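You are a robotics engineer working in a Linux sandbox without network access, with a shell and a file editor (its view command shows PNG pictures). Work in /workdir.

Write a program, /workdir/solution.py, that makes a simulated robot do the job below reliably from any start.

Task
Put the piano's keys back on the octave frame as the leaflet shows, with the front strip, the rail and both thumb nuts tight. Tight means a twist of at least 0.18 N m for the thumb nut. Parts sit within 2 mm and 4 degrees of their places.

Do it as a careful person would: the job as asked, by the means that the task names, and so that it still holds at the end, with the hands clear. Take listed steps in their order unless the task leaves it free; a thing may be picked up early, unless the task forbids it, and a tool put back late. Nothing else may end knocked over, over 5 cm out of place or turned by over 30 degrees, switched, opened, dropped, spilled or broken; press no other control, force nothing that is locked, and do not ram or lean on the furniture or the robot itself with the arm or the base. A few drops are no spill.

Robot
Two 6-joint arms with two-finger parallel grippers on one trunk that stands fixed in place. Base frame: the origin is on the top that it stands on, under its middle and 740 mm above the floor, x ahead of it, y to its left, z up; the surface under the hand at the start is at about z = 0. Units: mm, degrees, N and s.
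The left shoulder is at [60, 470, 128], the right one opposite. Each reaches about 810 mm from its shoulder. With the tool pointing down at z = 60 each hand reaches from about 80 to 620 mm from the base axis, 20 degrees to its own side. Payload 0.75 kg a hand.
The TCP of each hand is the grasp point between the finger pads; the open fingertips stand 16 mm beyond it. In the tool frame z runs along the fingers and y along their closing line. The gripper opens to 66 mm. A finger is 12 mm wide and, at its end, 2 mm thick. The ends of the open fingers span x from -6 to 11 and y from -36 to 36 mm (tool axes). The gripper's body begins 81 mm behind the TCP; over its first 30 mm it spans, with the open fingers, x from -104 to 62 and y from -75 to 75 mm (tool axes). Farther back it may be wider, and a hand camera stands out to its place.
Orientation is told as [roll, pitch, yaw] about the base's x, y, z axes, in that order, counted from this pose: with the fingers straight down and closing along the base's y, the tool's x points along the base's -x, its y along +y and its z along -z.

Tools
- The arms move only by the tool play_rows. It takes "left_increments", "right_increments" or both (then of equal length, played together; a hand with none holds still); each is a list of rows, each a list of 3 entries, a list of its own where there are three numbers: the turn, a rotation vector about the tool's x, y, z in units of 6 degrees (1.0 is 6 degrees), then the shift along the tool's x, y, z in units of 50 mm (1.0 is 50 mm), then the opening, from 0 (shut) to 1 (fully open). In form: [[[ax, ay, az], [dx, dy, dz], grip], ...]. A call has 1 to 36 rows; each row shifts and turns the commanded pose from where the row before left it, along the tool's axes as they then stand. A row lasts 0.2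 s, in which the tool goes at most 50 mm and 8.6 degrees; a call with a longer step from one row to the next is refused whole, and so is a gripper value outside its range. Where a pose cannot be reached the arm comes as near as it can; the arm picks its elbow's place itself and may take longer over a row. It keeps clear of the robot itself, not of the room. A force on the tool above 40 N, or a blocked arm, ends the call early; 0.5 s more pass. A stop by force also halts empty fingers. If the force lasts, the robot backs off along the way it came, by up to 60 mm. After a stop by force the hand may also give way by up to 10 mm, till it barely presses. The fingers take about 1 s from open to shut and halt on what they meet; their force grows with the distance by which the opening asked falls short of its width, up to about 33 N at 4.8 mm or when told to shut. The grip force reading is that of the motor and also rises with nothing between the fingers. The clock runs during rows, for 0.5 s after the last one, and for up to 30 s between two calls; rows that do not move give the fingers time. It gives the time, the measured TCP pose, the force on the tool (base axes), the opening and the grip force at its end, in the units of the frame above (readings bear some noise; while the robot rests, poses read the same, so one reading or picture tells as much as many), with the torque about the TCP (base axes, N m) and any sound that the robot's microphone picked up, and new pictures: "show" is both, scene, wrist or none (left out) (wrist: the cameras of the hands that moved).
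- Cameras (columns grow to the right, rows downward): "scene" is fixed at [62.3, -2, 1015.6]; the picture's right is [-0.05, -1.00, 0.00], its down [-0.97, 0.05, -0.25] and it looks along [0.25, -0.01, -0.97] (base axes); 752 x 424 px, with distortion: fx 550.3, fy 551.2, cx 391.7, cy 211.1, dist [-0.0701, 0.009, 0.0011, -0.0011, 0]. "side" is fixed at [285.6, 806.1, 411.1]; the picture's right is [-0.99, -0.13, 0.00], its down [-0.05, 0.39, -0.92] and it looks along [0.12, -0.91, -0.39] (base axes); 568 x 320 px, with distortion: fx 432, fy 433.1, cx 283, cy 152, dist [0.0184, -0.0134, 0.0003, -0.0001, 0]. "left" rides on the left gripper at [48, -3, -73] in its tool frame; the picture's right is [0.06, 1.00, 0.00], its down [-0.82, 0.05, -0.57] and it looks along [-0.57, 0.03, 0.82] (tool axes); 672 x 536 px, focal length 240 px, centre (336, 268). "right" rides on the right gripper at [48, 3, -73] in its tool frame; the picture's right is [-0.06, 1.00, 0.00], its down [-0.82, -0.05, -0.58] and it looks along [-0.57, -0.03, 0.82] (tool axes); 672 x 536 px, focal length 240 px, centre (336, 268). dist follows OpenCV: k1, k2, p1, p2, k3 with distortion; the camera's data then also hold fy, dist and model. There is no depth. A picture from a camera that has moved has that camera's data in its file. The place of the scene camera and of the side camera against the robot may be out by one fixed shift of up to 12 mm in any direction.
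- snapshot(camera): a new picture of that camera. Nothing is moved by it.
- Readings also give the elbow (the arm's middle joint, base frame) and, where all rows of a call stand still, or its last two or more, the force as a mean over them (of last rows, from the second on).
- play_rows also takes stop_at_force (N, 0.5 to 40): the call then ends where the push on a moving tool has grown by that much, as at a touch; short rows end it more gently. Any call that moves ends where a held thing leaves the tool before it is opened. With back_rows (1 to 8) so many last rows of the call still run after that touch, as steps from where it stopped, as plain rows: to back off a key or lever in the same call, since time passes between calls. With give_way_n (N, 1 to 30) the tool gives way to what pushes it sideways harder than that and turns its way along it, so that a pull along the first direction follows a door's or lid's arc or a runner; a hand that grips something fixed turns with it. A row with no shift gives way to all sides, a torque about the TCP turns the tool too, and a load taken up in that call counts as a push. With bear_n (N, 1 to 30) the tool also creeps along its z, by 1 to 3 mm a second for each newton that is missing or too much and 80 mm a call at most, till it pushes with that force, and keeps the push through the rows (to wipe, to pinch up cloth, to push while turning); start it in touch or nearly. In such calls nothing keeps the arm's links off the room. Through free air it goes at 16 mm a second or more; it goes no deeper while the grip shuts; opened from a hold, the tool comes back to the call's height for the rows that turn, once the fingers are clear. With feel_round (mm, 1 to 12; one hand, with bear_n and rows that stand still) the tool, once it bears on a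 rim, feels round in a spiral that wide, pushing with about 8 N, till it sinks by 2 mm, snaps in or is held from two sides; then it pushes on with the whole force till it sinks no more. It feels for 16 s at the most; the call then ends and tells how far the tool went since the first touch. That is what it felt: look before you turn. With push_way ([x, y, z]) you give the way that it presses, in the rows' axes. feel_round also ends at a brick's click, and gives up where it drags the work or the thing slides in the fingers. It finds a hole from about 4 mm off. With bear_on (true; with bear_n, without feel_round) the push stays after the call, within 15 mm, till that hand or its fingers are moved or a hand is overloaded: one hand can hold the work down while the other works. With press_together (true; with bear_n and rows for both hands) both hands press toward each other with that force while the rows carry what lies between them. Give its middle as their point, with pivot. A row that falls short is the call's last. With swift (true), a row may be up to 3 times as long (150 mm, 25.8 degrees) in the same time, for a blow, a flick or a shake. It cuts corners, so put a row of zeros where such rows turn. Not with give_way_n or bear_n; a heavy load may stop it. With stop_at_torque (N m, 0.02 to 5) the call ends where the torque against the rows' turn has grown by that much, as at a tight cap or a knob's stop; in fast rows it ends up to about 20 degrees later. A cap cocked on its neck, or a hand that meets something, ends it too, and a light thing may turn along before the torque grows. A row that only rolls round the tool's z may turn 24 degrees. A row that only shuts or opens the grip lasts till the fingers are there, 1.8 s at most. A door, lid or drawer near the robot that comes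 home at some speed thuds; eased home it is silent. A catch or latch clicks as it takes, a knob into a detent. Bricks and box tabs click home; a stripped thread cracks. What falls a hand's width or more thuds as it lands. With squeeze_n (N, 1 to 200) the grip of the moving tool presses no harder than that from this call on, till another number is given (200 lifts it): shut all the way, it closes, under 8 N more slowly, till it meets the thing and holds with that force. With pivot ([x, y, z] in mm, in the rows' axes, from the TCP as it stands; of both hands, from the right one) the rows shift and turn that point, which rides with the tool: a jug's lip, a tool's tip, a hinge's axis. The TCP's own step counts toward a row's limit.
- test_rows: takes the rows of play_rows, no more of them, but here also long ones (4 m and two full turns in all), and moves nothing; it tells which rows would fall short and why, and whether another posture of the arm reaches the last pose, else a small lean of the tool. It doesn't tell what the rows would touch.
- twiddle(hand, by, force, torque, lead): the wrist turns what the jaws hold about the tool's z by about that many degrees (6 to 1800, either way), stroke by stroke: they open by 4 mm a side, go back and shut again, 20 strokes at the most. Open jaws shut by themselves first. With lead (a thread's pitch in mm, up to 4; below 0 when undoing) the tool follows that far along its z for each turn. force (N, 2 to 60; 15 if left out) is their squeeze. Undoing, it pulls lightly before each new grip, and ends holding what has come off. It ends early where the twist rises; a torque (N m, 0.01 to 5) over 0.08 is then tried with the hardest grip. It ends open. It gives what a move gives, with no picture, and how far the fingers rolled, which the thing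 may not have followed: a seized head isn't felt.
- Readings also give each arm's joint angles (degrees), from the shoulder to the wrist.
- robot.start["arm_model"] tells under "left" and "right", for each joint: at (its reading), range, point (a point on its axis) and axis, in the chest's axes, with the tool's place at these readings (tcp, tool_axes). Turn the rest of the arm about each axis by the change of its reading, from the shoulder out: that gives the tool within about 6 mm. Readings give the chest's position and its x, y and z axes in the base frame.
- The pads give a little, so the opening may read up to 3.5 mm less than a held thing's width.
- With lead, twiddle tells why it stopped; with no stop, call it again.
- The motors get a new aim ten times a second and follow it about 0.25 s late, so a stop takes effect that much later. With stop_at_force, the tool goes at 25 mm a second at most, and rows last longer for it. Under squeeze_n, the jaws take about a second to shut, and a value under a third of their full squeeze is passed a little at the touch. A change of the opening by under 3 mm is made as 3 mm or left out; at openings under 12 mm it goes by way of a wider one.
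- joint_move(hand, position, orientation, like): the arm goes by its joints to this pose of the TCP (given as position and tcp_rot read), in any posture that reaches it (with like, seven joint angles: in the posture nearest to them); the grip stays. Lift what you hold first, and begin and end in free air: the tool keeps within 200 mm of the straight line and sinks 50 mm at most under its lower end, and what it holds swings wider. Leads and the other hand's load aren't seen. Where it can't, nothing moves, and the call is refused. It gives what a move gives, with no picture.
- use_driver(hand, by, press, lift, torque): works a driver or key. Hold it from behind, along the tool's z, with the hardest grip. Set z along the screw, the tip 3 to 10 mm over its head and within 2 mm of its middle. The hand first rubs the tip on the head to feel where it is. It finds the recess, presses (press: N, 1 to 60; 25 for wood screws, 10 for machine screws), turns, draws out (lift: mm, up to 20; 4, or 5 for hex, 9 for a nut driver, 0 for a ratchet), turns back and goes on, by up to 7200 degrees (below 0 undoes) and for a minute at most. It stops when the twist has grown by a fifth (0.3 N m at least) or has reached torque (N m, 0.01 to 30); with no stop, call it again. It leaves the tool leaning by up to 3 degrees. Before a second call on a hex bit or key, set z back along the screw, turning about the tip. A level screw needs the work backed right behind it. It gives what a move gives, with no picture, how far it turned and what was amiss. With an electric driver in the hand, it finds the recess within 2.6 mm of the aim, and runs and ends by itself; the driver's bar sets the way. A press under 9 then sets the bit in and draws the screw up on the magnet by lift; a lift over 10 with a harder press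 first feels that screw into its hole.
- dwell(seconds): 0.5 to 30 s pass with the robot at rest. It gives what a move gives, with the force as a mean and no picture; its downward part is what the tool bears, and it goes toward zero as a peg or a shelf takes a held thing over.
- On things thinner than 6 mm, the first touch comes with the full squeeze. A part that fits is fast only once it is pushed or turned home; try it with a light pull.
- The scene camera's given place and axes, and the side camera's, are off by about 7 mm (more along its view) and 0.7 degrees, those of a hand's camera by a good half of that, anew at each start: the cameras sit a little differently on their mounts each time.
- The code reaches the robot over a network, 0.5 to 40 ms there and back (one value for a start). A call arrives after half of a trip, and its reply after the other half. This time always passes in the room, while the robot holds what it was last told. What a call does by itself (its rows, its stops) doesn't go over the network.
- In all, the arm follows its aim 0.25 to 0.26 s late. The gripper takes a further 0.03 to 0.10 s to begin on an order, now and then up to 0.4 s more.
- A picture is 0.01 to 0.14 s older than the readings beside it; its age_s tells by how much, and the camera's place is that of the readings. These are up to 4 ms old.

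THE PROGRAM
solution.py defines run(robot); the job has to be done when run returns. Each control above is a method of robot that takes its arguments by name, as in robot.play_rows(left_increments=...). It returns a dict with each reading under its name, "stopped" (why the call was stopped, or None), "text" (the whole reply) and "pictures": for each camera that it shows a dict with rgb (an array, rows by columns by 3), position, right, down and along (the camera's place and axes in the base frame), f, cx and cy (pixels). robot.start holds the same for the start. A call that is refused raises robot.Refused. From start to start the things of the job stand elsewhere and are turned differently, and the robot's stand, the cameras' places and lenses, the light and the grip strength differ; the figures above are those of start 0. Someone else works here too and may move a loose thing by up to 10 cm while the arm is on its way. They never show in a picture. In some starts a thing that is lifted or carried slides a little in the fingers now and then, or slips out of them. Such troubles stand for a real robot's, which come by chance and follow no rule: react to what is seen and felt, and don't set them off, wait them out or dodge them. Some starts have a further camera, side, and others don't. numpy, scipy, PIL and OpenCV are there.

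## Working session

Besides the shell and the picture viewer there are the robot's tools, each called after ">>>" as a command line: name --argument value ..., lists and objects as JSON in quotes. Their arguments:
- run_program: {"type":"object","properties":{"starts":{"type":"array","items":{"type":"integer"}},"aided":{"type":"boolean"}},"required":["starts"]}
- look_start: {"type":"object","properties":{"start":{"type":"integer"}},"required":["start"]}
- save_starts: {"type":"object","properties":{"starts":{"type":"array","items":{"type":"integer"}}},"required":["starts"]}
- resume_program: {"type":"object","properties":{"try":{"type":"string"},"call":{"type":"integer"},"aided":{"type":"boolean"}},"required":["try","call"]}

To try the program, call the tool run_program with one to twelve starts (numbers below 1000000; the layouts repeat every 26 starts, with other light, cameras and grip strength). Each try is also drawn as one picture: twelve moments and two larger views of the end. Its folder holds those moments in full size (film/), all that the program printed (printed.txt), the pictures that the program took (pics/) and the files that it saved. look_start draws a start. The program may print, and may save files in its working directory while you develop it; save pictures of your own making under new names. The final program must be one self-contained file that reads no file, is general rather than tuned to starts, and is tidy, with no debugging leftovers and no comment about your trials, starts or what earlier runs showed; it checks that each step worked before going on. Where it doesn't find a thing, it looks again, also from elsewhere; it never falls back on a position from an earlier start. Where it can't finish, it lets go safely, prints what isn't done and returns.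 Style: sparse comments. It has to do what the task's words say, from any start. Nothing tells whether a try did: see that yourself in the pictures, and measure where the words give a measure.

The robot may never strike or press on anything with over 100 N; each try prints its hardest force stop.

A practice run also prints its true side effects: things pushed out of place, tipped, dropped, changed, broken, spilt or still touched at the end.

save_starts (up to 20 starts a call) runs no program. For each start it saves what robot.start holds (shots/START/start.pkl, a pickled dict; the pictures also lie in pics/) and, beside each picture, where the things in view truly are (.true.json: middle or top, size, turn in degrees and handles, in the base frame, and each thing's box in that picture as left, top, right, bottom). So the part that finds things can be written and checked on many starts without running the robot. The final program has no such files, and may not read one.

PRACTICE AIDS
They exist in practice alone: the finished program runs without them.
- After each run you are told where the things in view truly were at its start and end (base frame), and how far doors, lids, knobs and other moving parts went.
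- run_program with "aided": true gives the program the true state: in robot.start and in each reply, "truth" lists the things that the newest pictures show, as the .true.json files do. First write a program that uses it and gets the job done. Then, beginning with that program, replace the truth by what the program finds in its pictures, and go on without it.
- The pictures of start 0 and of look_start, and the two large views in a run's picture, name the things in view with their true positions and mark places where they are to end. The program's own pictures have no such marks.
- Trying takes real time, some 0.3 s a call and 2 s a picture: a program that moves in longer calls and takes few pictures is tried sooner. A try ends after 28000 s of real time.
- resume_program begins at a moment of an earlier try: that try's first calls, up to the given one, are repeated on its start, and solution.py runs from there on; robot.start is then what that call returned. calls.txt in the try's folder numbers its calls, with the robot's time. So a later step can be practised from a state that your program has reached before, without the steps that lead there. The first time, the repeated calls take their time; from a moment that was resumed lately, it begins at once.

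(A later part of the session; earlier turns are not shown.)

```bash
cd /workdir; cat src/a_geometry.py src/b_arm.py src/c_view.py
```

```text
"""Puts a piano octave back together with two arms and their hand cameras.

A model of the frame and the parts is fitted to the edges in each picture. That
gives the parts' poses and the arms' true joint angles, and steers each part onto
its pins. Units: mm and degrees.
"""
import contextlib
import copy
import itertools

import cv2
import numpy as np
from scipy.linalg import block_diag
from scipy.optimize import linear_sum_assignment
from scipy.spatial.transform import Rotation


class Trouble(Exception):
    """A step did not work out."""


class Lost(Trouble):
    """A thing is not to be found, so trying again is of no use."""


# ---------------------------------------------------------------- poses

def pose(p=(0, 0, 0), rotation=np.eye(3)):
    T = np.eye(4)
    T[:3, :3], T[:3, 3] = rotation, p
    return T


def shift(x=0.0, y=0.0, z=0.0):
    return pose((x, y, z))


def rotvec(v):
    return Rotation.from_rotvec(v, degrees=True).as_matrix()


def turn(x=0.0, y=0.0, z=0.0):
    return pose(rotation=rotvec((x, y, z)))


def angles(rotation):
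    return Rotation.from_matrix(rotation[:3, :3]).as_rotvec(degrees=True)


def heading(T):
    return np.degrees(np.arctan2(T[1, 0], T[0, 0]))


def roll_of(T):
    return np.degrees(np.arctan2(T[2, 1], T[2, 2]))


def quarter_roll(T):
    return round(roll_of(T) / 90) * 90


def apply(T, points):
    return np.asarray(points, float) @ T[:3, :3].T + T[:3, 3]


def nudged(T, twist, centre):
    """T shifted, and turned about centre, along the base axes."""
    return pose(centre + twist[:3], rotvec(twist[3:])) @ pose(-centre) @ T


inv, norm = np.linalg.inv, np.linalg.norm
DOWN = turn(y=180)


# ---------------------------------------------------------------- the things

# Colour, and how much its hue and its lightness vary.
PAINTS = {
    'mat': (49, 86, 56, 0.11, 0.45), 'table': (112, 142, 172, 0.1, 0.3), 'finger': (55, 55, 58, 0.07, 0.5),
    'plate': (70, 67, 70, 0.08, 0.45), 'plate side': (28, 27, 26, 0.1, 0.3), 'felt': (140, 36, 38, 0.2, 0.45),
    'wood': (236, 210, 163, 0.06, 0.2), 'wood side': (120, 98, 55, 0.1, 0.3),
    'white': (240, 238, 228, 0.05, 0.16), 'white side': (150, 148, 142, 0.06, 0.3),
    'black': (52, 52, 57, 0.1, 0.42), 'black front': (95, 90, 65, 0.2, 0.5), 'gloss': (95, 90, 65, 0.2, 0.5),
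    'brass': (140, 104, 8, 0.25, 0.35), 'brass side': (65, 60, 5, 0.2, 0.35),
    'brown': (150, 100, 72, 0.13, 0.4), 'brown side': (80, 42, 12, 0.1, 0.3),
    'rail': (74, 73, 77, 0.08, 0.4), 'rail side': (40, 38, 38, 0.1, 0.5), 'bore': (20, 20, 20, 0.1, 0.4),
    'steel': (180, 182, 178, 0.05, 0.3), 'pin': (150, 145, 135, 0.1, 0.5), 'hole': (45, 35, 20, 0.1, 0.4),
    'C': (200, 70, 70, 0.1, 0.2), 'D': (230, 145, 95, 0.1, 0.2), 'E': (222, 195, 75, 0.1, 0.2),
    'F': (90, 162, 95, 0.1, 0.2), 'G': (75, 112, 190, 0.1, 0.2), 'A': (125, 85, 172, 0.1, 0.2),
    'B': (215, 155, 185, 0.1, 0.2), 'room': (128, 128, 128, 0.3, 1)}
PAINT = {name: i for i, name in enumerate(PAINTS)}
COLOURS = np.log(np.array(list(PAINTS.values()))[:, :3] + 25.0)
VARIETY = np.array(list(PAINTS.values()))[:, 3:]


def pairs(*groups):
    """A table of two paints that marks each group's first paint together with its others."""
    table = np.zeros((len(PAINTS), len(PAINTS)), bool)
    for first, *others in groups:
        table[PAINT[first], [PAINT[name] for name in others]] = True
    return table | table.T


DISTINCT = ~np.eye(len(PAINTS), dtype=bool) & ~pairs(
    ('wood side', 'wood', 'white side'), ('mat', 'plate side', 'rail side', 'brass side'), ('felt', 'rail side'),
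    ('pin', *PAINTS), ('gloss', *set(PAINTS) - {'black'}))
# Gloss and shade can turn the contrast of these edges either way.
EITHER_WAY = pairs(('rail', 'rail side', 'bore', 'plate', 'wood', 'wood side', 'black'), ('rail side', 'plate'),
                   ('black', 'gloss', 'black front'), ('room', *PAINTS))
# Edges between dark paints are often lost, so they say less about a match.
TELLING = np.where(np.maximum.outer(COLOURS.max(1), COLOURS.max(1)) > np.log(160), 1, 0.3)
TELLING[pairs(('plate', 'plate side', 'rail side'), ('rail', 'plate side', 'rail side'))] = 0.1
PLATE, WOOD, WHITE = ('plate', 'plate side'), ('wood', 'wood side'), ('white', 'white side')


class Shape:
    """Boxes (x0, x1, y0, y1, z0, z1) and upright cylinders (x, y, r, z0, z1),
    each followed by the paints of its top and its sides."""

    def __init__(self, boxes, cylinders=()):
        self.boxes = np.sort(np.reshape([b[:6] for b in boxes], (-1, 3, 2)), axis=2)
        self.cylinders = np.reshape([c[:5] for c in cylinders], (-1, 5))
        self.paints = np.array([[PAINT[p] for p in s[-2:]] for s in (*boxes, *cylinders)])
        solids = [self.box_edges(box) for box in self.boxes] + [self.rims(*c) for c in self.cylinders]
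        self.solids = [edges[:, :3] for edges in solids]
        self.points, self.ways, lengths = np.split(np.vstack(solids), [3, 6], axis=1)
        # Points with low lots are used first, so short edges get more than their share.
        self.lots = np.arange(len(lengths)) * 0.618034 % 1 * np.where(lengths[:, 0] < 30, 0.45, 1)
        self.low, self.high = self.points.min(0), self.points.max(0)
        self.centre = (self.low + self.high) / 2

    @staticmethod
    def box_edges(box):
        """Rows of point, direction and length of its edge."""
        rows = []
        for axis, length in enumerate(np.ptp(box, axis=1)):
            lines = list(box)
            lines[axis] = np.linspace(*box[axis], 2 * int(length / 1.2) + 3)[1::2]
            points = np.moveaxis(np.stack(np.meshgrid(*lines, indexing='ij'), -1), axis, 2).reshape(-1, 3)
            rows.append(np.c_[points, np.tile([*np.eye(3)[axis], length], (len(points), 1))])
        return np.vstack(rows)

    @staticmethod
    def rims(x, y, r, *levels):
        a = np.tile(np.linspace(0, 2 * np.pi, int(5 * r) + 2, endpoint=False), 2)
        return np.c_[x + r * np.cos(a), y + r * np.sin(a), np.repeat(levels, len(a) // 2),
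                     -np.sin(a), np.cos(a), 0 * a, 6.3 * r + 0 * a]

    def cast(self, T, eye, rays):
        """Depth and paint of what each ray meets, with the shape at pose T."""
        depth, paint = np.full(len(rays), np.inf), np.zeros(len(rays), int)
        eye, rays = apply(inv(T), eye), rays @ T[:3, :3]
        rays = np.where(abs(rays) < 1e-9, 1e-9, rays)
        a, b = (self.low - 0.2 - eye) / rays, (self.high + 0.2 - eye) / rays
        near = np.minimum(a, b).max(1) < np.maximum(a, b).min(1)
        if not near.any():
            return depth, paint
        d = rays[near].T
        a, b = ((self.boxes[..., k] - eye)[..., None] / d for k in (0, 1))
        enter, leave = np.minimum(a, b), np.maximum(a, b).min(1)
        x, y, r, z0, z1 = (self.cylinders - [*eye[:2], 0, eye[2], eye[2]]).T[..., None]
        slope, middle = d[0] ** 2 + d[1] ** 2, d[0] * x + d[1] * y
        half = np.sqrt(np.maximum(middle ** 2 - slope * (x * x + y * y - r * r), 0))
        wall = np.vstack([enter[:, :2].max(1), (middle - half) / slope])
        lid = np.vstack([enter[:, 2], np.minimum(z0 / d[2], z1 / d[2])])
        leave = np.vstack([leave, np.minimum((middle + half) / slope, np.maximum(z0 / d[2], z1 / d[2]))])
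        hit = np.maximum(wall, lid)
        hit[(hit >= leave) | (hit < 0)] = np.inf
        first = hit.argmin(0), np.arange(d.shape[1])
        depth[near] = hit[first]
        walls = np.vstack([enter[:, :2].argmax(1), np.full(half.shape, 3)])
        face = np.where(wall[first] > lid[first], walls[first], 2)
        steep = np.r_[abs(T[2, :3]), norm(T[2, :2])] < 0.6
        paint[near] = self.paints[first[0], steep[face].astype(int)]
        return depth, paint

    def distance(self, points):
        """From the nearest of these points."""
        p = points[:, None]
        x, y, r, z0, z1 = self.cylinders.T
        to_boxes = np.maximum(self.boxes[..., 0] - p, p - self.boxes[..., 1])
        to_cylinders = np.dstack([np.hypot(p[..., 0] - x, p[..., 1] - y) - r,
                                  np.maximum(z0 - p[..., 2], p[..., 2] - z1)])
        return min(norm(d.clip(0), axis=2).min(initial=np.inf) for d in (to_boxes, to_cylinders))


# Frame coordinates: x to the back, y to the left, z from the table.
MAT_TOP, PLATE_TOP, FELT_TOP, BACK_PIN_TOP, FRONT_PIN_TOP = 12.0, 25.7, 36.2, 63.7, 46.5
BLOCK_TOP, POST_TOP, RAIL_TOP, STUD_TOP = 47.9, 57.0, 70.5, 82.5
BACK_PINS_X, STUD_X, STUD_Y, SLOT_X = 93.1, 66.3, 104.0, -102.8
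NOTES = 'C', 'C#', 'D', 'D#', 'E', 'F', 'F#', 'G', 'G#', 'A', 'A#', 'B'
PIN_Y = dict(zip(NOTES, [75.2 - 14.1 * i for i in range(5)] + [5 - 13.41 * i for i in range(7)]))
WHITES = 'CDEFGAB'
HEAD_Y = {note: (3 - i) * 23.5 - PIN_Y[note] for i, note in enumerate(WHITES)}
DOT_X = -168.6


def frame_shape():
    boxes = [(-113.1, 113.9, -117.7, 117.7, MAT_TOP, PLATE_TOP, *PLATE)]
    cylinders = [(BACK_PINS_X, y, 2.4, FELT_TOP, BACK_PIN_TOP - 2, 'pin', 'pin') for y in PIN_Y.values()]
    for x in (-71.45, -16.5, 93.3):
        boxes += [(x - 10.9, x + 10.9, -85.7, 85.7, PLATE_TOP, 34.2, *WOOD),
                  (x - 8.75, x + 8.75, -84.7, 84.7, 34.2, FELT_TOP, 'felt', 'felt')]
    for s in (-1, 1):
        boxes += [(x0, x1, s * y0, s * y1, PLATE_TOP, BLOCK_TOP, *PLATE) for x0, x1, y0, y1 in
                  ((-112.4, -88.3, 106.6, 115.7), (-112.4, -110, 96.4, 106.6), (-95.6, -88.3, 96.4, 106.6))]
        cylinders += [(STUD_X, s * STUD_Y, 8.5, PLATE_TOP, POST_TOP, *PLATE),
                      (STUD_X, s * STUD_Y, 3, POST_TOP, STUD_TOP, 'steel', 'steel')]
    return Shape(boxes, cylinders)


def white_shape(note):
    """Like every key, with its origin under the hole for the back pin."""
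    y, w = HEAD_Y[note], 6.6 if note in 'CDE' else 6.3
    return Shape([(-184.7, -134.5, y - 11.3, y + 11.3, 0, 18.2, *WOOD),
                  (-134.5, 15, -w, w, 0, 18.2, *WOOD),
                  (-185.7, -184.7, y - 11.3, y + 11.3, 0, 18.2, *WHITE),
                  (-186.2, -134.5, y - 11.3, y + 11.3, 18.2, 19.8, *WHITE),
                  (-134.5, -44.9, -w, w, 18.2, 19.8, *WHITE)],
                 [(0, 0, 2.25, 18, 18.22, 'hole', 'hole'), (DOT_X, y, 8.3, 19.6, 19.82, note, note)])


SHAPES = {note: white_shape(note) for note in WHITES}
SHAPES.update(
    frame=frame_shape(),
    black=Shape([(-132.8, 15, -6.3, 6.3, 0, 18.2, *WOOD),
                 (-132.8, -47.1, -6.6, 6.6, 18.2, 18.3, 'gloss', 'gloss'),
                 (-132.8, -127.6, -5.5, 5.5, 18.3, 18.4, 'black front', 'black front'),
                 (-127.6, -47.1, -4.45, 4.45, 18.3, 31.2, 'black', 'gloss')],
                [(0, 0, 2.25, 18, 18.22, 'hole', 'hole')]),
    strip=Shape([(-105.8, 105.8, -6, 6, 0, 25.8, 'brown', 'brown side')]),
    rail=Shape([(-116, 116, -14, 14, 2, 14.1, 'rail', 'rail side'), (-85, 85, -13.6, 13.6, 0, 2, 'felt', 'felt')],
               [(x, 0, 3.8, 13.9, 14.12, 'bore', 'bore') for x in (-STUD_Y, STUD_Y)]),
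    nut=Shape([], [(0, 0, 7.5, 0, 6.6, 'brass', 'brass side'), (0, 0, 13.8, 6.6, 17, 'brass', 'brass side'),
                   (0, 0, 12.5, 17, 18, 'brass', 'brass'), (0, 0, 3.2, 17.8, 18.02, 'hole', 'hole')]))
PINS = Shape([(x - 2, x + 2, -78, 78, FELT_TOP, top, 'steel', 'steel')
              for x, top in ((-71.4, FRONT_PIN_TOP), (-16.4, FRONT_PIN_TOP), (BACK_PINS_X, BACK_PIN_TOP))])


class Part:
    def __init__(self, kind, place):
        self.kind = kind
        self.place = place      # its pose in the base, or in its carrier
        self.carrier = None     # an arm or the frame
        self.home = None        # where it last lay flat
        self.misfits = np.zeros(len(WHITES))    # how unlike each white key it has looked

    @property
    def shape(self):
        return SHAPES[self.kind]

    @property
    def pose(self):
        return self.place if self.carrier is None else self.carrier.pose @ self.place

    @property
    def centre(self):
        return apply(self.pose, self.shape.centre)

    def attach(self, carrier):
        T = self.pose
        self.carrier = carrier
        self.place = T if carrier is None else inv(carrier.pose) @ T


# ---------------------------------------------------------------- the arms

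FINGER_TIP, FULL_GAP = 16.0, 66.0
TIP = np.array([5, 0, FINGER_TIP])
JOINTS = [0, 1, 3, 4, 5, 6]
EASY_POSTURE = 40, 10, 80, 0, 90, 40
JOINT_MARGIN = np.array([4, 3, 3, 4, 3, 3])
STRAIGHTEST_ELBOW = 18
DEAD_BAND = 0.25, 0.55, 0.4, 0.15, 0.15, 0.2


def camera_pose(picture):
    axes = np.array([picture['right'], picture['down'], picture['along']]).T
    return pose(picture['position'], Rotation.from_matrix(axes).as_matrix())


class Arm:
    """One arm. Poses are true ones: those of the joint readings plus their offsets."""

    def __init__(self, robot, side):
        self.robot, self.side = robot, side
        self.sign = 1 if side == 'left' else -1
        start = robot.start
        model = start['arm_model'][side]
        self.chest = pose(start['chest position'], np.array(start['chest axes']).T)
        self.axes, self.pivots, self.zero, self.limits = (
            np.array(model[key], float)[JOINTS] for key in ('axis', 'point', 'at', 'range'))
        self.limits[2, 0] = STRAIGHTEST_ELBOW
        self.axes /= norm(self.axes, axis=1, keepdims=True)
        self.home = pose(model['tcp'], Rotation.from_matrix(np.array(model['tool_axes']).T).as_matrix())
        self.offset = np.zeros(6)
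        self.read(start)
        self.command = self.q.copy()
        self.opening = 1.0
        self.barred = []    # postures that the robot would not take
        self.read_mount = inv(self.forward(self.q)[0]) @ camera_pose(start['pictures'][side])
        self.mount = self.read_mount
        self.last_seen = self.pose
        # Each joint stops short of its aim by a sag, and by a dead band against its way.
        self.lag = np.c_[np.zeros(6), DEAD_BAND]
        self.lag_doubt = np.tile(np.diag([0.1, 0.03]), (6, 1, 1))

    def forward(self, q):
        """The tool's pose, and its shift and turn for a degree of each joint."""
        T, axes, pivots = self.chest, [], []
        for axis, pivot, R in zip(self.axes, self.pivots, rotvec(self.axes * (q - self.zero)[:, None])):
            axes.append(T[:3, :3] @ axis)
            pivots.append(apply(T, pivot))
            T = T @ pose(pivot - R @ pivot, R)
        T = T @ self.home
        return T, np.c_[np.radians(np.cross(axes, T[:3, 3] - pivots)), axes].T

    def inverse(self, goal, q):
        q = np.array(q, float)
        for _ in range(40):
            T, J = self.forward(q)
            step = np.linalg.solve(J, np.r_[goal[:3, 3] - T[:3, 3], angles(goal @ inv(T))])
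            size = abs(step).max()
            q += step * min(1, 15 / max(size, 1e-9))
            if size < 1e-3:
                return q
        return None

    def read(self, reply):
        R = Rotation.from_euler('xyz', reply[self.side + '_tcp_rot'], degrees=True).as_matrix()
        q = np.array(reply[self.side + '_joint angles'])[JOINTS]
        fine = self.inverse(pose(reply[self.side + '_position'], R) @ DOWN, q)
< truncated lines 333-353 >
...n(np.radians(q[5])))
        barred = margins > 1.5 and any(abs(q - other).max() < 12 for other in self.barred)
        return q if (room > JOINT_MARGIN * margins).all() and foot_room > 2 * margins and not barred else None

    def drawn_in(self, T):
        """The pose, shifted toward the middle of the arm's range till the arm reaches it."""
        inward = np.r_[self.pivots[0, :2] - T[:2, 3], 0]
        inward *= np.sign(norm(inward) - 300) / norm(inward)
        tries = (pose(inward * distance) @ T for distance in range(0, 80, 4))
        return next((U for U in tries if self.reach(U) is not None), T)

    def move(self, *goals, step=30, **how):
        """Takes the tool along straight lines through these poses, and eases into the last."""
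        path = [self.q]
        for goal in goals:
            first, last = path[-1], self.reach(goal)
            if last is None:
                raise Trouble(f'the {self.side} arm cannot reach {goal[:3, 3].round()}')
            start = self.forward(first + self.offset)[0][:3, 3]
            count = int(max(norm(goal[:3, 3] - start) / step, norm(last - first) / 10)) + 1
            shares = np.arange(1, count + 1) / count
            if goal is goals[-1]:
                shares = np.r_[0, shares][:-1]
                shares = np.r_[shares[1:], 1 - (1 - shares[-1]) * np.array([0.6, 0.3, 0.1, 0])]
            for t in shares:
                q = first + t * (last - first) + self.offset
                T = pose(start + t * (goal[:3, 3] - start), self.forward(q)[0][:3, :3])
                straight = self.inverse(T, q)
                path.append((q if straight is None else straight) - self.offset)
        return self.follow(path[1:], **how)

    def follow(self, path, touching=False, **how):
        """Aims beyond each posture of the path by the joints' lag, and learns that lag."""
        start, way, aims = self.q, np.zeros(6), []
        for before, q in zip([start] + path, path):
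            way = np.clip(way + (q - before) / 0.05, -1, 1)
            aims.append(q + self.lag[:, 0] + self.lag[:, 1] * way)
        try:
            reply = self.play(aims + aims[-1:], **how)
        except Trouble as trouble:
            self.barred += path[-1:] * ('out of reach' in str(trouble))
            raise
        self.lag_doubt += np.diag([1e-3 + (norm(self.q - start) / 60) ** 2, 1e-4])
        if not touching:
            beyond = self.command - self.q - self.lag[:, 0]
            way = np.where((abs(way) < 1) & (abs(beyond) > self.lag[:, 1]), np.sign(beyond), way)
            h = np.c_[np.ones(6), way]
            surprise = self.command - self.q - (h * self.lag).sum(1)
            spread = np.einsum('jab,jb->ja', self.lag_doubt, h)
            gain = spread / ((h * spread).sum(1, keepdims=True) + 0.006) * (abs(way[:, None]) == 1)
            self.lag += gain * surprise[:, None]
            self.lag[:, 1] = self.lag[:, 1].clip(0.03, 1.2)
            self.lag_doubt -= gain[:, :, None] * spread[:, None]
        return reply

    def play(self, aims, gap=None, **how):
        self.opening = self.opening if gap is None else gap / FULL_GAP
        rows, T = [], self.forward(self.command)[0]
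        for aim in aims:
            goal = self.forward(aim)[0]
            parts = int(max(norm(angles(inv(T) @ goal)) / 8.4, norm(goal[:3, 3] - T[:3, 3]) / 48)) + 1
            for left in range(parts, 0, -1):
                step = inv(T) @ goal
                turning, shifting = angles(step) / left, step[:3, 3] / left
                rows.append([(turning / 6).tolist(), (shifting / 50).tolist(), self.opening])
                T = T @ pose(shifting, rotvec(turning))
        reply = self.send(rows, **how)
        self.command = aims[-1]
        return reply

    def send(self, rows, **how):
        for i in range(0, len(rows), 36):
            try:
                reply = self.robot.play_rows(**{self.side + '_increments': rows[i:i + 36]}, **how)
            except self.robot.Refused as refusal:
                raise Trouble(f'a move was refused: {refusal}')
            self.read(reply)
            if reply['stopped'] or 'out of reach' in reply['text']:
                self.command = self.q.copy()
                raise Trouble(f'the {self.side} arm stopped: {reply["stopped"] or "out of reach"}')
        return reply

    def roll(self, angle, step=22, **how):
        """Turns the tool about its z by the last joint alone. Returns why it stopped early, if it did."""
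        count = int(abs(angle) / step) + 1
        aim = self.command - [0, 0, 0, 0, 0, self.sign * angle]
        try:
            self.send([[[0, 0, float(angle / count / 6)], [0, 0, 0], self.opening]] * count, **how)
        except Trouble as trouble:
            self.play([np.r_[aim[:5], self.q[5]]])
            return str(trouble)
        self.command = aim
        return ''

    def steer(self, point, aside, yaw, drop=0.0):
        """A small step down. The wrist alone, whose joints stick least, adds a shift of the
        point and a turn about it."""
        tool, J = self.forward(self.q + self.offset)
        moves = J[:3] + np.radians(np.cross(J[3:].T, point - tool[:3, 3])).T
        step = np.linalg.solve(J, [0, 0, -drop, 0, 0, 0])
        step[3:] += np.linalg.solve(np.vstack([moves[:2], J[5]])[:, 3:], [*aside[:2], yaw])
        count = int(abs(drop) / 4) + 1
        self.play([self.command + step * (i + 1) / count for i in range(count)])

    def set_fingers(self, gap, **how):
        self.play([self.command] * 2, gap=gap, **how)


# ---------------------------------------------------------------- pictures

# The outline of a finger as its camera sees it: (x, y beyond the pad, z) in the tool's axes.
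FINGER = np.array([(-36, 12, -70), (-36, 8.5, -50), (0.1, -0.1, 15.2), (10.1, 0.2, 16.2),
                   (18, 23.4, -29.5), (25, 23.4, -40), (25, 300, -40), (-36, 300, -70)])
FINGER_EDGES = np.array([(FINGER[3], (15, 14.5, -12)), (FINGER[2], FINGER[3]), ((-6, 1.6, -1), FINGER[2])])


def resemblance(colours, paint):
    off, (hue, light) = colours - COLOURS[paint], VARIETY[paint].T
    distance = ((off[..., ::2] - off[..., 1:2]) ** 2).sum(-1) / hue ** 2 + (off.mean(-1) / light) ** 2
    return 1 / (1 + (distance / 7) ** 2)


class View:
    def __init__(self, arm, picture):
        self.arm = arm
        q = arm.inverse(camera_pose(picture) @ inv(arm.read_mount), arm.q)
        if q is not None:
            arm.q = q
        self.T = arm.pose @ arm.mount
        self.f, self.middle = picture['f'], np.array([picture['cx'] - 0.5, picture['cy'] + 0.2])
        rgb = picture['rgb'].astype(np.float32)
        self.size = np.array(rgb.shape[1::-1])
        self.log = np.log(cv2.GaussianBlur(rgb, (0, 0), 0.7) + 25)
        self.light = cv2.GaussianBlur((rgb / 255) ** 1.5, (0, 0), 0.7)
        self.gap = arm.gap
        self.mask_fingers()

    def mask_fingers(self):
        mask = np.zeros(self.size[::-1], np.uint8)
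        for s in (-1, 1):
            finger = (FINGER + [0, self.gap / 2, 0]) * [1, s, 1]
            outline = self.project(finger, self.arm.mount)[0].astype(np.int32)
            cv2.fillPoly(mask, [outline], 1)
        mask[[0, -1]] = mask[:, [0, -1]] = 1
        self.clear = cv2.dilate(mask, np.ones((7, 7), np.uint8)) == 0

    def without(self, things):
        """This view with the things blanked out."""
        mask = self.clear.astype(np.uint8)
        for thing in things:
            camera = inv(thing.pose) @ self.T
            for uv, depth in (self.project(points, camera) for points in thing.shape.solids):
                if (depth > 10).any():
                    cv2.fillConvexPoly(mask, cv2.convexHull(uv[depth > 10].astype(np.int32)), 0)
        other = copy.copy(self)
        other.clear = mask > 0
        return other

    def project(self, points, T=None):
        c = apply(inv(self.T if T is None else T), points)
        return self.middle + self.f * c[:, :2] / np.maximum(c[:, 2:], 1), c[:, 2]

    def shows(self, uv):
        x, y = np.clip(uv, 0, self.size - 1).astype(int).T
        return self.clear[y, x]

    def rays(self, uv):
        return np.c_[(uv - self.middle) / self.f, np.ones(len(uv))] @ self.T[:3, :3].T

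    def colours(self, points):
        """The colour at each point of a grid, and whether it is in sight."""
        uv = self.project(points.reshape(-1, 3))[0]
        spots = uv.reshape(*points.shape[:2], 2).clip(-9, 9999).astype(np.float32)
        return cv2.remap(self.log, spots, None, cv2.INTER_LINEAR), self.shows(uv).reshape(points.shape[:2])

    def likeness(self, points, name):
        colours, shown = self.colours(points)
        return (shown * resemblance(colours, PAINT[name])).astype(np.float32)

    def outline(self, points, ways, T=None):
        """Pixels, edge normals, depths, pixels per mm, and how a point's shift moves its edge."""
        T = self.T if T is None else T
        uv, depth = self.project(points, T)
        along = (self.project(points + 0.1 * ways, T)[0] - uv) / 0.1
        scale = norm(along, axis=1) + 1e-9
        normal = along[:, ::-1] * [1, -1] / scale[:, None]
        slope = np.c_[self.f * normal, -(normal * (uv - self.middle)).sum(1)] @ T[:3, :3].T
        return uv, normal, depth, scale, slope / np.maximum(depth, 1)[:, None]

    def gradients(self, image, uv, normal, steps):
        spots = (uv[:, None] + steps[:, None] * normal[:, None]
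                 + np.array([-1.5, 0, 1.5])[:, None, None, None] * (normal[:, ::-1] * [1, -1])[:, None])
        spots = spots.reshape(3 * len(uv), -1, 2).astype(np.float32)
        values = cv2.remap(image, spots, None, cv2.INTER_LINEAR, borderMode=cv2.BORDER_REPLICATE)
        values = values.reshape(3, len(uv), -1, 3).mean(0)
        return values[:, 2:] - values[:, :-2]

    def edge_scores(self, uv, normal, paint_a, paint_b, steps):
        """How much the inner steps along each normal look like an edge from paint b to paint a."""
        hue = np.eye(3) - 0.7 / 3
        seen = self.gradients(self.log, uv, normal, steps) @ hue
        expected = (COLOURS[paint_a] - COLOURS[paint_b]) @ hue
        score = np.einsum('nkc,nc->nk', seen, expected / norm(expected, axis=1, keepdims=True))
        size = norm(seen, axis=2) + 1e-4
        return np.where(EITHER_WAY[paint_a, paint_b, None], size, score * np.maximum(score, 0) / size)

    def find_edges(self, uv, normal, paint_a, paint_b, reach):
        """How far along its normal each edge lies, and how clear it is."""
        steps, each = np.arange(-reach - 1.5, reach + 1.6, 0.5), np.arange(len(uv))
        score = self.edge_scores(uv, normal, paint_a, paint_b, steps)
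        seen = self.gradients(self.light, uv, normal, steps)
        steps = steps[1:-1]
        k = (score * np.exp(-0.5 * (steps / reach) ** 2))[:, 2:-2].argmax(1) + 2
        strength = score[each, k]
        peak = np.einsum('nkc,nc->nk', seen, seen[each, k])
        for _ in range(2):
            k = k + (peak[each, k + 1] > peak[each, k]) - (peak[each, k - 1] > peak[each, k])
            k = np.clip(k, 1, len(steps) - 2)
        a, b, c = (peak[each, k + i] for i in (-1, 0, 1))
        found = steps[k] + 0.5 * np.clip(0.5 * (a - c) / np.minimum(a - 2 * b + c, -1e-12), -1, 1)
        return found, np.clip((strength - 0.015) / 0.06, 0, 1)

    def rough_step(self, uv, normal, paint_a, paint_b, J, doubt, reach=40):
        """Samples the doubt for the step that brings the most edges near their like."""
        scores = self.edge_scores(uv, normal, paint_a, paint_b, np.arange(-reach - 1, reach + 2))
        scores = np.tanh(scores / 0.2).astype(np.float32)
        scores[:, [0, -1]] = 0
        root = np.linalg.cholesky(doubt)
        J = J @ root
        # Edges that alone tell of some direction count for more.
        leverage = (J * np.linalg.solve(J.T @ J + 100 * np.eye(len(root)), J.T).T).sum(1) ** 0.7
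        draws = np.random.default_rng(0).normal(size=(1200, len(root)))
        draws[0] = 0

        def fittest(tries, blur):
            k = np.clip(np.round(J @ tries.T).astype(int) + reach, 0, 2 * reach)
            merit = leverage @ np.take_along_axis(cv2.GaussianBlur(scores, (15, 1), blur), k, 1)
            return tries[np.argsort(-merit / (1 + (tries ** 2).sum(1) / 150))[:12]]

        best = draws[:1]
        for spread, blur in ((1.5, 2.5), (0.8, 2.2), (0.4, 1.8), (0.2, 1.2)):
            best = fittest(best[np.arange(len(draws)) % len(best)] + spread * draws, blur)
        for way in np.tile(np.linalg.eigh(J.T @ J)[1].T[-6:], (2, 1)):
            best = fittest(best[0] + np.linspace(-4, 4, 161)[:, None] * way, 1.5)
        return root @ fittest(best[0] + 0.08 * draws, 0.8)[0]


def solve_edges(J, found, weight, prior, sofar, reach):
    """Robust least squares for the step that moves the model's edges onto the found ones.
    Also returns its information and each edge's miss."""
    step = np.zeros(J.shape[1])
    noise = max(1.2, reach / 2)
    for i in range(7):
        width = max(0.5, reach / 1.5 / 1.3 ** i)
        w = weight / (1 + ((found - J @ step) / width) ** 2) ** 2 / noise ** 2
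        information = J.T @ (J * w[:, None]) + prior
        step = np.linalg.solve(information, J.T @ (w * found) - prior @ sofar)
    return step, information, np.where(weight > 0.1, abs(found - J @ step), np.inf)


def twist_columns(slope, points, centre):
    return np.c_[slope, np.radians(np.cross(points - centre, slope))]


def calibrate_mount(view):
    """Finds where the camera sits on its hand, from the fingertips against the table."""
    points, ways = [], []
    for s in (-1, 1):
        for a, b in (FINGER_EDGES + [0, view.gap / 2, 0]) * [1, s, 1]:
            points.append(a + np.linspace(0.2, 0.8, 10)[:, None] * (b - a))
            ways.append(np.tile(s * (b - a) / norm(b - a), (10, 1)))
    points, ways = np.vstack(points), np.vstack(ways)
    start = view.arm.read_mount
    blue = view.log[..., 2] - 0.7 * view.log[..., 0]
    normal = view.outline(points, ways, start)[1]
    tries = np.mgrid[-13:13:21j, -13:13:21j, -13:13:21j].reshape(3, -1).T
    uv = view.project((points - tries[:, None]).reshape(-1, 3), start)[0].reshape(len(tries), -1, 2)
    outside, inside = (blue[tuple(np.round(uv + d * normal).astype(int).T[::-1])] for d in (3, -3))
    x = np.r_[tries[(outside - inside).mean(0).argmax()], 0, 0, 0]
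    prior = np.diag(np.array([4, 4, 4, 0.35, 0.35, 0.35]) ** -2.0) * 0.1
    table, finger = (np.full(len(points), PAINT[name]) for name in ('table', 'finger'))
    for reach in (5, 3, 2):
        mount = nudged(start, x, start[:3, 3])
        uv, normal, _, _, slope = view.outline(points, ways, mount)
        found, weight = view.find_edges(uv, normal, table, finger, reach)
        J = -twist_columns(slope, points, mount[:3, 3])
        step, _, miss = solve_edges(J, found, weight, prior, x, reach)
        x += step
    if (miss < 1).mean() < 0.7:
        return False
    view.arm.mount = nudged(start, x, start[:3, 3])
    return True
```

```bash
cd /workdir; sed -n 60,95p src/b_arm.py; cat src/d_scene.py
```

```text
            if size < 1e-3:
                return q
        return None

    def read(self, reply):
        R = Rotation.from_euler('xyz', reply[self.side + '_tcp_rot'], degrees=True).as_matrix()
        q = np.array(reply[self.side + '_joint angles'])[JOINTS]
        fine = self.inverse(pose(reply[self.side + '_position'], R) @ DOWN, q)
        self.q = q if fine is None else fine
        self.gap = reply[self.side + '_finger_gap']

    @property
    def pose(self):
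        return self.forward(self.q + self.offset)[0]

    @property
    def strain(self):
        """How far the command lies beyond the tool."""
        return (self.forward(self.command)[0] - self.forward(self.q)[0])[:3, 3]

    def reach(self, goal, margins=1):
        """The joint readings that put the tool at this pose, or None."""
        q = self.inverse(goal, EASY_POSTURE)
        if q is None:
            return None
        q = (q - self.offset + 180) % 360 - 180
        room = np.minimum(q - self.limits[:, 0], self.limits[:, 1] - q)
        # Close to the arm's own foot the hand fits only with its narrow side to it.
        foot_room = norm(goal[:2, 3] - self.pivots[0, :2]) - 140 - 48 * abs(np.sin(np.radians(q[5])))
        barred = margins > 1.5 and any(abs(q - other).max() < 12 for other in self.barred)
        return q if (room > JOINT_MARGIN * margins).all() and foot_room > 2 * margins and not barred else None

    def drawn_in(self, T):
        """The pose, shifted toward the middle of the arm's range till the arm reaches it."""
        inward = np.r_[self.pivots[0, :2] - T[:2, 3], 0]
        inward *= np.sign(norm(inward) - 300) / norm(inward)
# ---------------------------------------------------------------- the model of the scene

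# How far a part may be from where it is believed: shifts and turns in its carrier's axes.
LYING = 3, 3, 0.1, 0.05, 0.05, 2
GUESSED = 7, 7, 0.1, 0.05, 0.05, 2
TUMBLED = 5, 5, 2, 2, 2, 3
OFFERED = 7, 7, 7, 4, 4, 4
STANDING = 0.3, 0.3, 0.01, 0.01, 0.01, 0.08
SEATED = 0.3, 0.3, 0.3, 0.2, 0.2, 0.15
HELD = 0.3, 0.2, 0.25, 0.3, 1.5, 0.2
JUST_TAKEN = 2, 0.6, 1.2, 0.7, 2, 0.5
SLID = 6, 1.5, 4, 2, 6, 1.5
JUST_SEATED = 0.7, 0.7, 3, 1.5, 1.5, 0.3
ON_STUD = 0.5, 0.5, 2, 0.3, 0.3, 0.1
NUDGED = 3, 3, 0.01, 0.01, 0.01, 1
ASKEW = 3, 3, 9, 4, 4, 2
GOOD_MATCH, POOR_MATCH = 0.6, 0.44
THIN = 0.4
OFFSET_SPREAD = np.array([1, 1, 1, 3, 3, 3.0])


class Scene:
    def __init__(self, arms):
        self.arms = arms
        self.frame = Part('frame', shift(x=300))
        self.mat, self.green = None, np.zeros((0, 3))
        self.parts = []
        self.false_finds = []       # where a part was not as it seemed
        self.enough = GOOD_MATCH    # the least match that counts
        # Covariance of both arms' joint offsets and of the whole layout's x, y and heading.
        self.doubt = np.diag(np.r_[OFFSET_SPREAD, OFFSET_SPREAD, 100, 100, 30] ** 2)

    def note(self, *a):
        pass

    def missing(self, kind):
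        kinds = WHITES if kind in WHITES else [kind]
        return sum(STOCK[k] for k in kinds) > sum(p.kind in kinds for p in self.parts)

    def on_mat(self, points, margin=0.0):
        if self.mat is None:
            return np.ones(len(points), bool)
        place, half = self.mat
        return (abs(apply(inv(place), points)[:, :2]) < half + margin).all(1)

    def cast(self, view, uv, things):
        """Depth, paint and thing (-1 for the ground) at these pixels."""
        eye, rays = view.T[:3, 3], view.rays(uv)
        fall = np.maximum(-rays[:, 2], 1e-3)
        ground = eye + rays * ((eye[2] - MAT_TOP) / fall)[:, None]
        mat, beyond = self.on_mat(ground), norm(ground - self.frame.centre, axis=1) > 600
        depth = (eye[2] - MAT_TOP * mat + 0.5) / fall
        paint, owner = np.select([mat, beyond], [PAINT['mat'], PAINT['room']], PAINT['table']), np.full(len(uv), -1)
        for i, thing in enumerate(things):
            d, p = thing.shape.cast(thing.pose, eye, rays)
            nearer = d < depth
            depth[nearer], paint[nearer], owner[nearer] = d[nearer], p[nearer], i
        return depth, paint, owner

    def edges(self, view, things, others=()):
        """Points on the things' edges that the picture should show, and how sharply."""
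        poses = [thing.pose for thing in things]
        points = np.vstack([apply(T, t.shape.points) for t, T in zip(things, poses)])
        ways = np.vstack([t.shape.ways @ T[:3, :3].T for t, T in zip(things, poses)])
        owner = np.repeat(np.arange(len(things)), [len(t.shape.lots) for t in things])
        lots = np.concatenate([t.shape.lots for t in things])
        uv, normal, depth, scale, slope = view.outline(points, ways)
        k = np.flatnonzero((depth > 20) & view.shows(uv) & (scale > 0.2) & (lots < scale * 0.3))
        spots = uv[k] + np.array([0.3, -0.3, 1.7, -1.7])[:, None, None] * normal[k]
        met, paint, _ = (a.reshape(4, -1) for a in self.cast(view, spots.reshape(-1, 2), [*things, *others]))
        shown = ((abs(met[:2].min(0) - depth[k]) < 0.012 * depth[k])
                 & (paint[0] != paint[1]) & DISTINCT[paint[2], paint[3]])
        k, paint = k[shown], paint[:, shown]
        # An edge is blurred by a thin face beside it, and by what the nut's chamfer mirrors.
        sharpness = np.select([(paint[:2] != paint[2:]).any(0), (paint == PAINT['brass']).any(0)], [THIN, 0.62], 1)
        return points[k], slope[k], owner[k], sharpness, (uv[k], normal[k], paint[2], paint[3])

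    def things_for(self, view):
        return [self.frame] + [p for p in self.parts if p.carrier in (None, self.frame, view.arm)]

    def drift(self, arm):
        """The offsets change as the arm moves. Returns where they are in the covariance."""
        own = slice(0, 6) if arm is self.arms[0] else slice(6, 12)
        moved, keep = inv(arm.last_seen) @ arm.pose, np.ones(15)
        noise = 0.001 + (norm(moved[:3, 3]) + 3 * norm(angles(moved))) / 3e3
        keep[own] = np.sqrt(1 - noise / (noise + OFFSET_SPREAD ** 2))
        self.doubt *= np.outer(keep, keep)
        self.doubt[own, own] += np.diag((1 - keep[own] ** 2) * OFFSET_SPREAD ** 2)
        arm.offset = arm.offset * keep[own]
        arm.last_seen = arm.pose
        return own

    def fit(self, view, free=None, things=None, frame_shift=(0, 0, 0), rough=True, learn=True):
        """Moves the arm's offsets and the things until their edges lie on the picture's. Those in
        free may move by as much as it gives. Returns how well each thing in sight matches, 0 to 1."""
        arm, frame, free = view.arm, self.frame, free or {}
        things = things or self.things_for(view)
        own = self.drift(arm)
        usual = {None: LYING, frame: SEATED, arm: HELD}
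        spreads = [free.get(t, STANDING if t is frame else usual[t.carrier]) for t in things]
        doubt = block_diag(self.doubt, np.diag(np.ravel(spreads) ** 2))
        prior, x = inv(doubt), np.zeros(len(doubt))
        offsets, centre = [a.offset for a in self.arms], frame.centre
        places = {thing: thing.place for thing in things + self.parts}
        blocks = {thing: slice(15 + 6 * i, 21 + 6 * i) for i, thing in enumerate(things)}
        pivots = {t: TIP if t.carrier is arm else apply(t.place, t.shape.centre) for t in things}
        standing = np.array([thing.carrier is not arm for thing in things])

        def assume(x):
            for a, offset, change in zip(self.arms, offsets, (x[:6], x[6:12])):
                a.offset = offset + change
            layout = nudged(np.eye(4), np.r_[x[12:14], 0, 0, 0, x[14]], centre)
            for thing, place in places.items():
                if thing in blocks:
                    place = nudged(place, x[blocks[thing]], pivots[thing])
                thing.place = place if thing.carrier else layout @ place
            view.T = arm.pose @ arm.mount
            return layout

        def linearised():
            assume(x)
            points, slope, owner, sharpness, edges = self.edges(view, things)
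            tool, joints = arm.forward(arm.q + arm.offset)
            J = np.zeros((len(points), len(x)))
            J[:, own] = -twist_columns(slope, points, tool[:3, 3]) @ joints * standing[owner, None]
            J[:, 12:15] = twist_columns(slope, points, centre)[:, [0, 1, 5]] * standing[owner, None]
            crosswise = np.zeros(len(points), bool)
            for i, thing in enumerate(things):
                k = owner == i
                crosswise[k] = np.greater(*abs(slope[k] @ thing.pose[:3, :3]).T[[0, 1]])
                T = thing.carrier.pose if thing.carrier else np.eye(4)
                J[k, blocks[thing]] = twist_columns(slope[k] @ T[:3, :3], apply(inv(T), points[k]), pivots[thing])
                if thing.carrier is frame:
                    J[k, blocks[frame]] = twist_columns(slope[k], points[k], frame.centre)
            return J, owner, crosswise, sharpness, edges

        x[[15, 16, 20]] = frame_shift
        for thing in [None] * rough + [thing for thing in free if thing is not frame]:
            J, owner, *_, edges = linearised()
            k = np.flatnonzero(owner == things.index(thing) if thing else standing[owner])
            k, block = k[::len(k) // 400 + 1], blocks.get(thing, slice(0, 21))
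            if len(k) > 10:
                x[block] += view.rough_step(*(e[k] for e in edges), J[k, block], doubt[block, block])
        for reach in (6, 4, 2.5, 2):
            J, owner, crosswise, sharpness, edges = linearised()
            if len(J) < 12:
                assume(0 * x)
                return {}
            found, clarity = view.find_edges(*edges, reach)
            step, information, miss = solve_edges(J * sharpness[:, None], found * sharpness, clarity, prior, x, reach)
            x += step
        match, thin = {}, sharpness == THIN
        good, weight = miss < np.where(thin, 0.7, 1), TELLING[edges[2], edges[3]] * np.where(thin, 0.4, 1)
        for i, thing in enumerate(things):
            its = np.array([t is thing or (t.carrier is thing and t not in free) for t in things])[owner] * weight
            if its.sum() >= 6:
                slack = 10 if thing is frame else 4 if thing.carrier is arm else 1
                ways = (0.2 + (good @ (its * k) + slack) / (its @ k + slack) for k in (crosswise, ~crosswise))
                match[thing] = min(good @ its / its.sum(), *ways)
        weight *= standing[owner]
        if good @ weight < 0.55 * weight.sum():
            x[:15] = 0
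            match = {thing: share for thing, share in match.items() if thing.carrier is arm}
        elif learn:
            self.doubt = inv(information)[:15, :15]
        for thing in things:
            if match.get(thing, 0) < self.enough or (thing.carrier is frame and thing not in free):
                x[blocks[thing]] = 0
        x[17:20] = 0
        layout = assume(x)
        self.green = apply(layout, self.green)
        self.mat = self.mat and (layout @ self.mat[0], self.mat[1])
        return match
```

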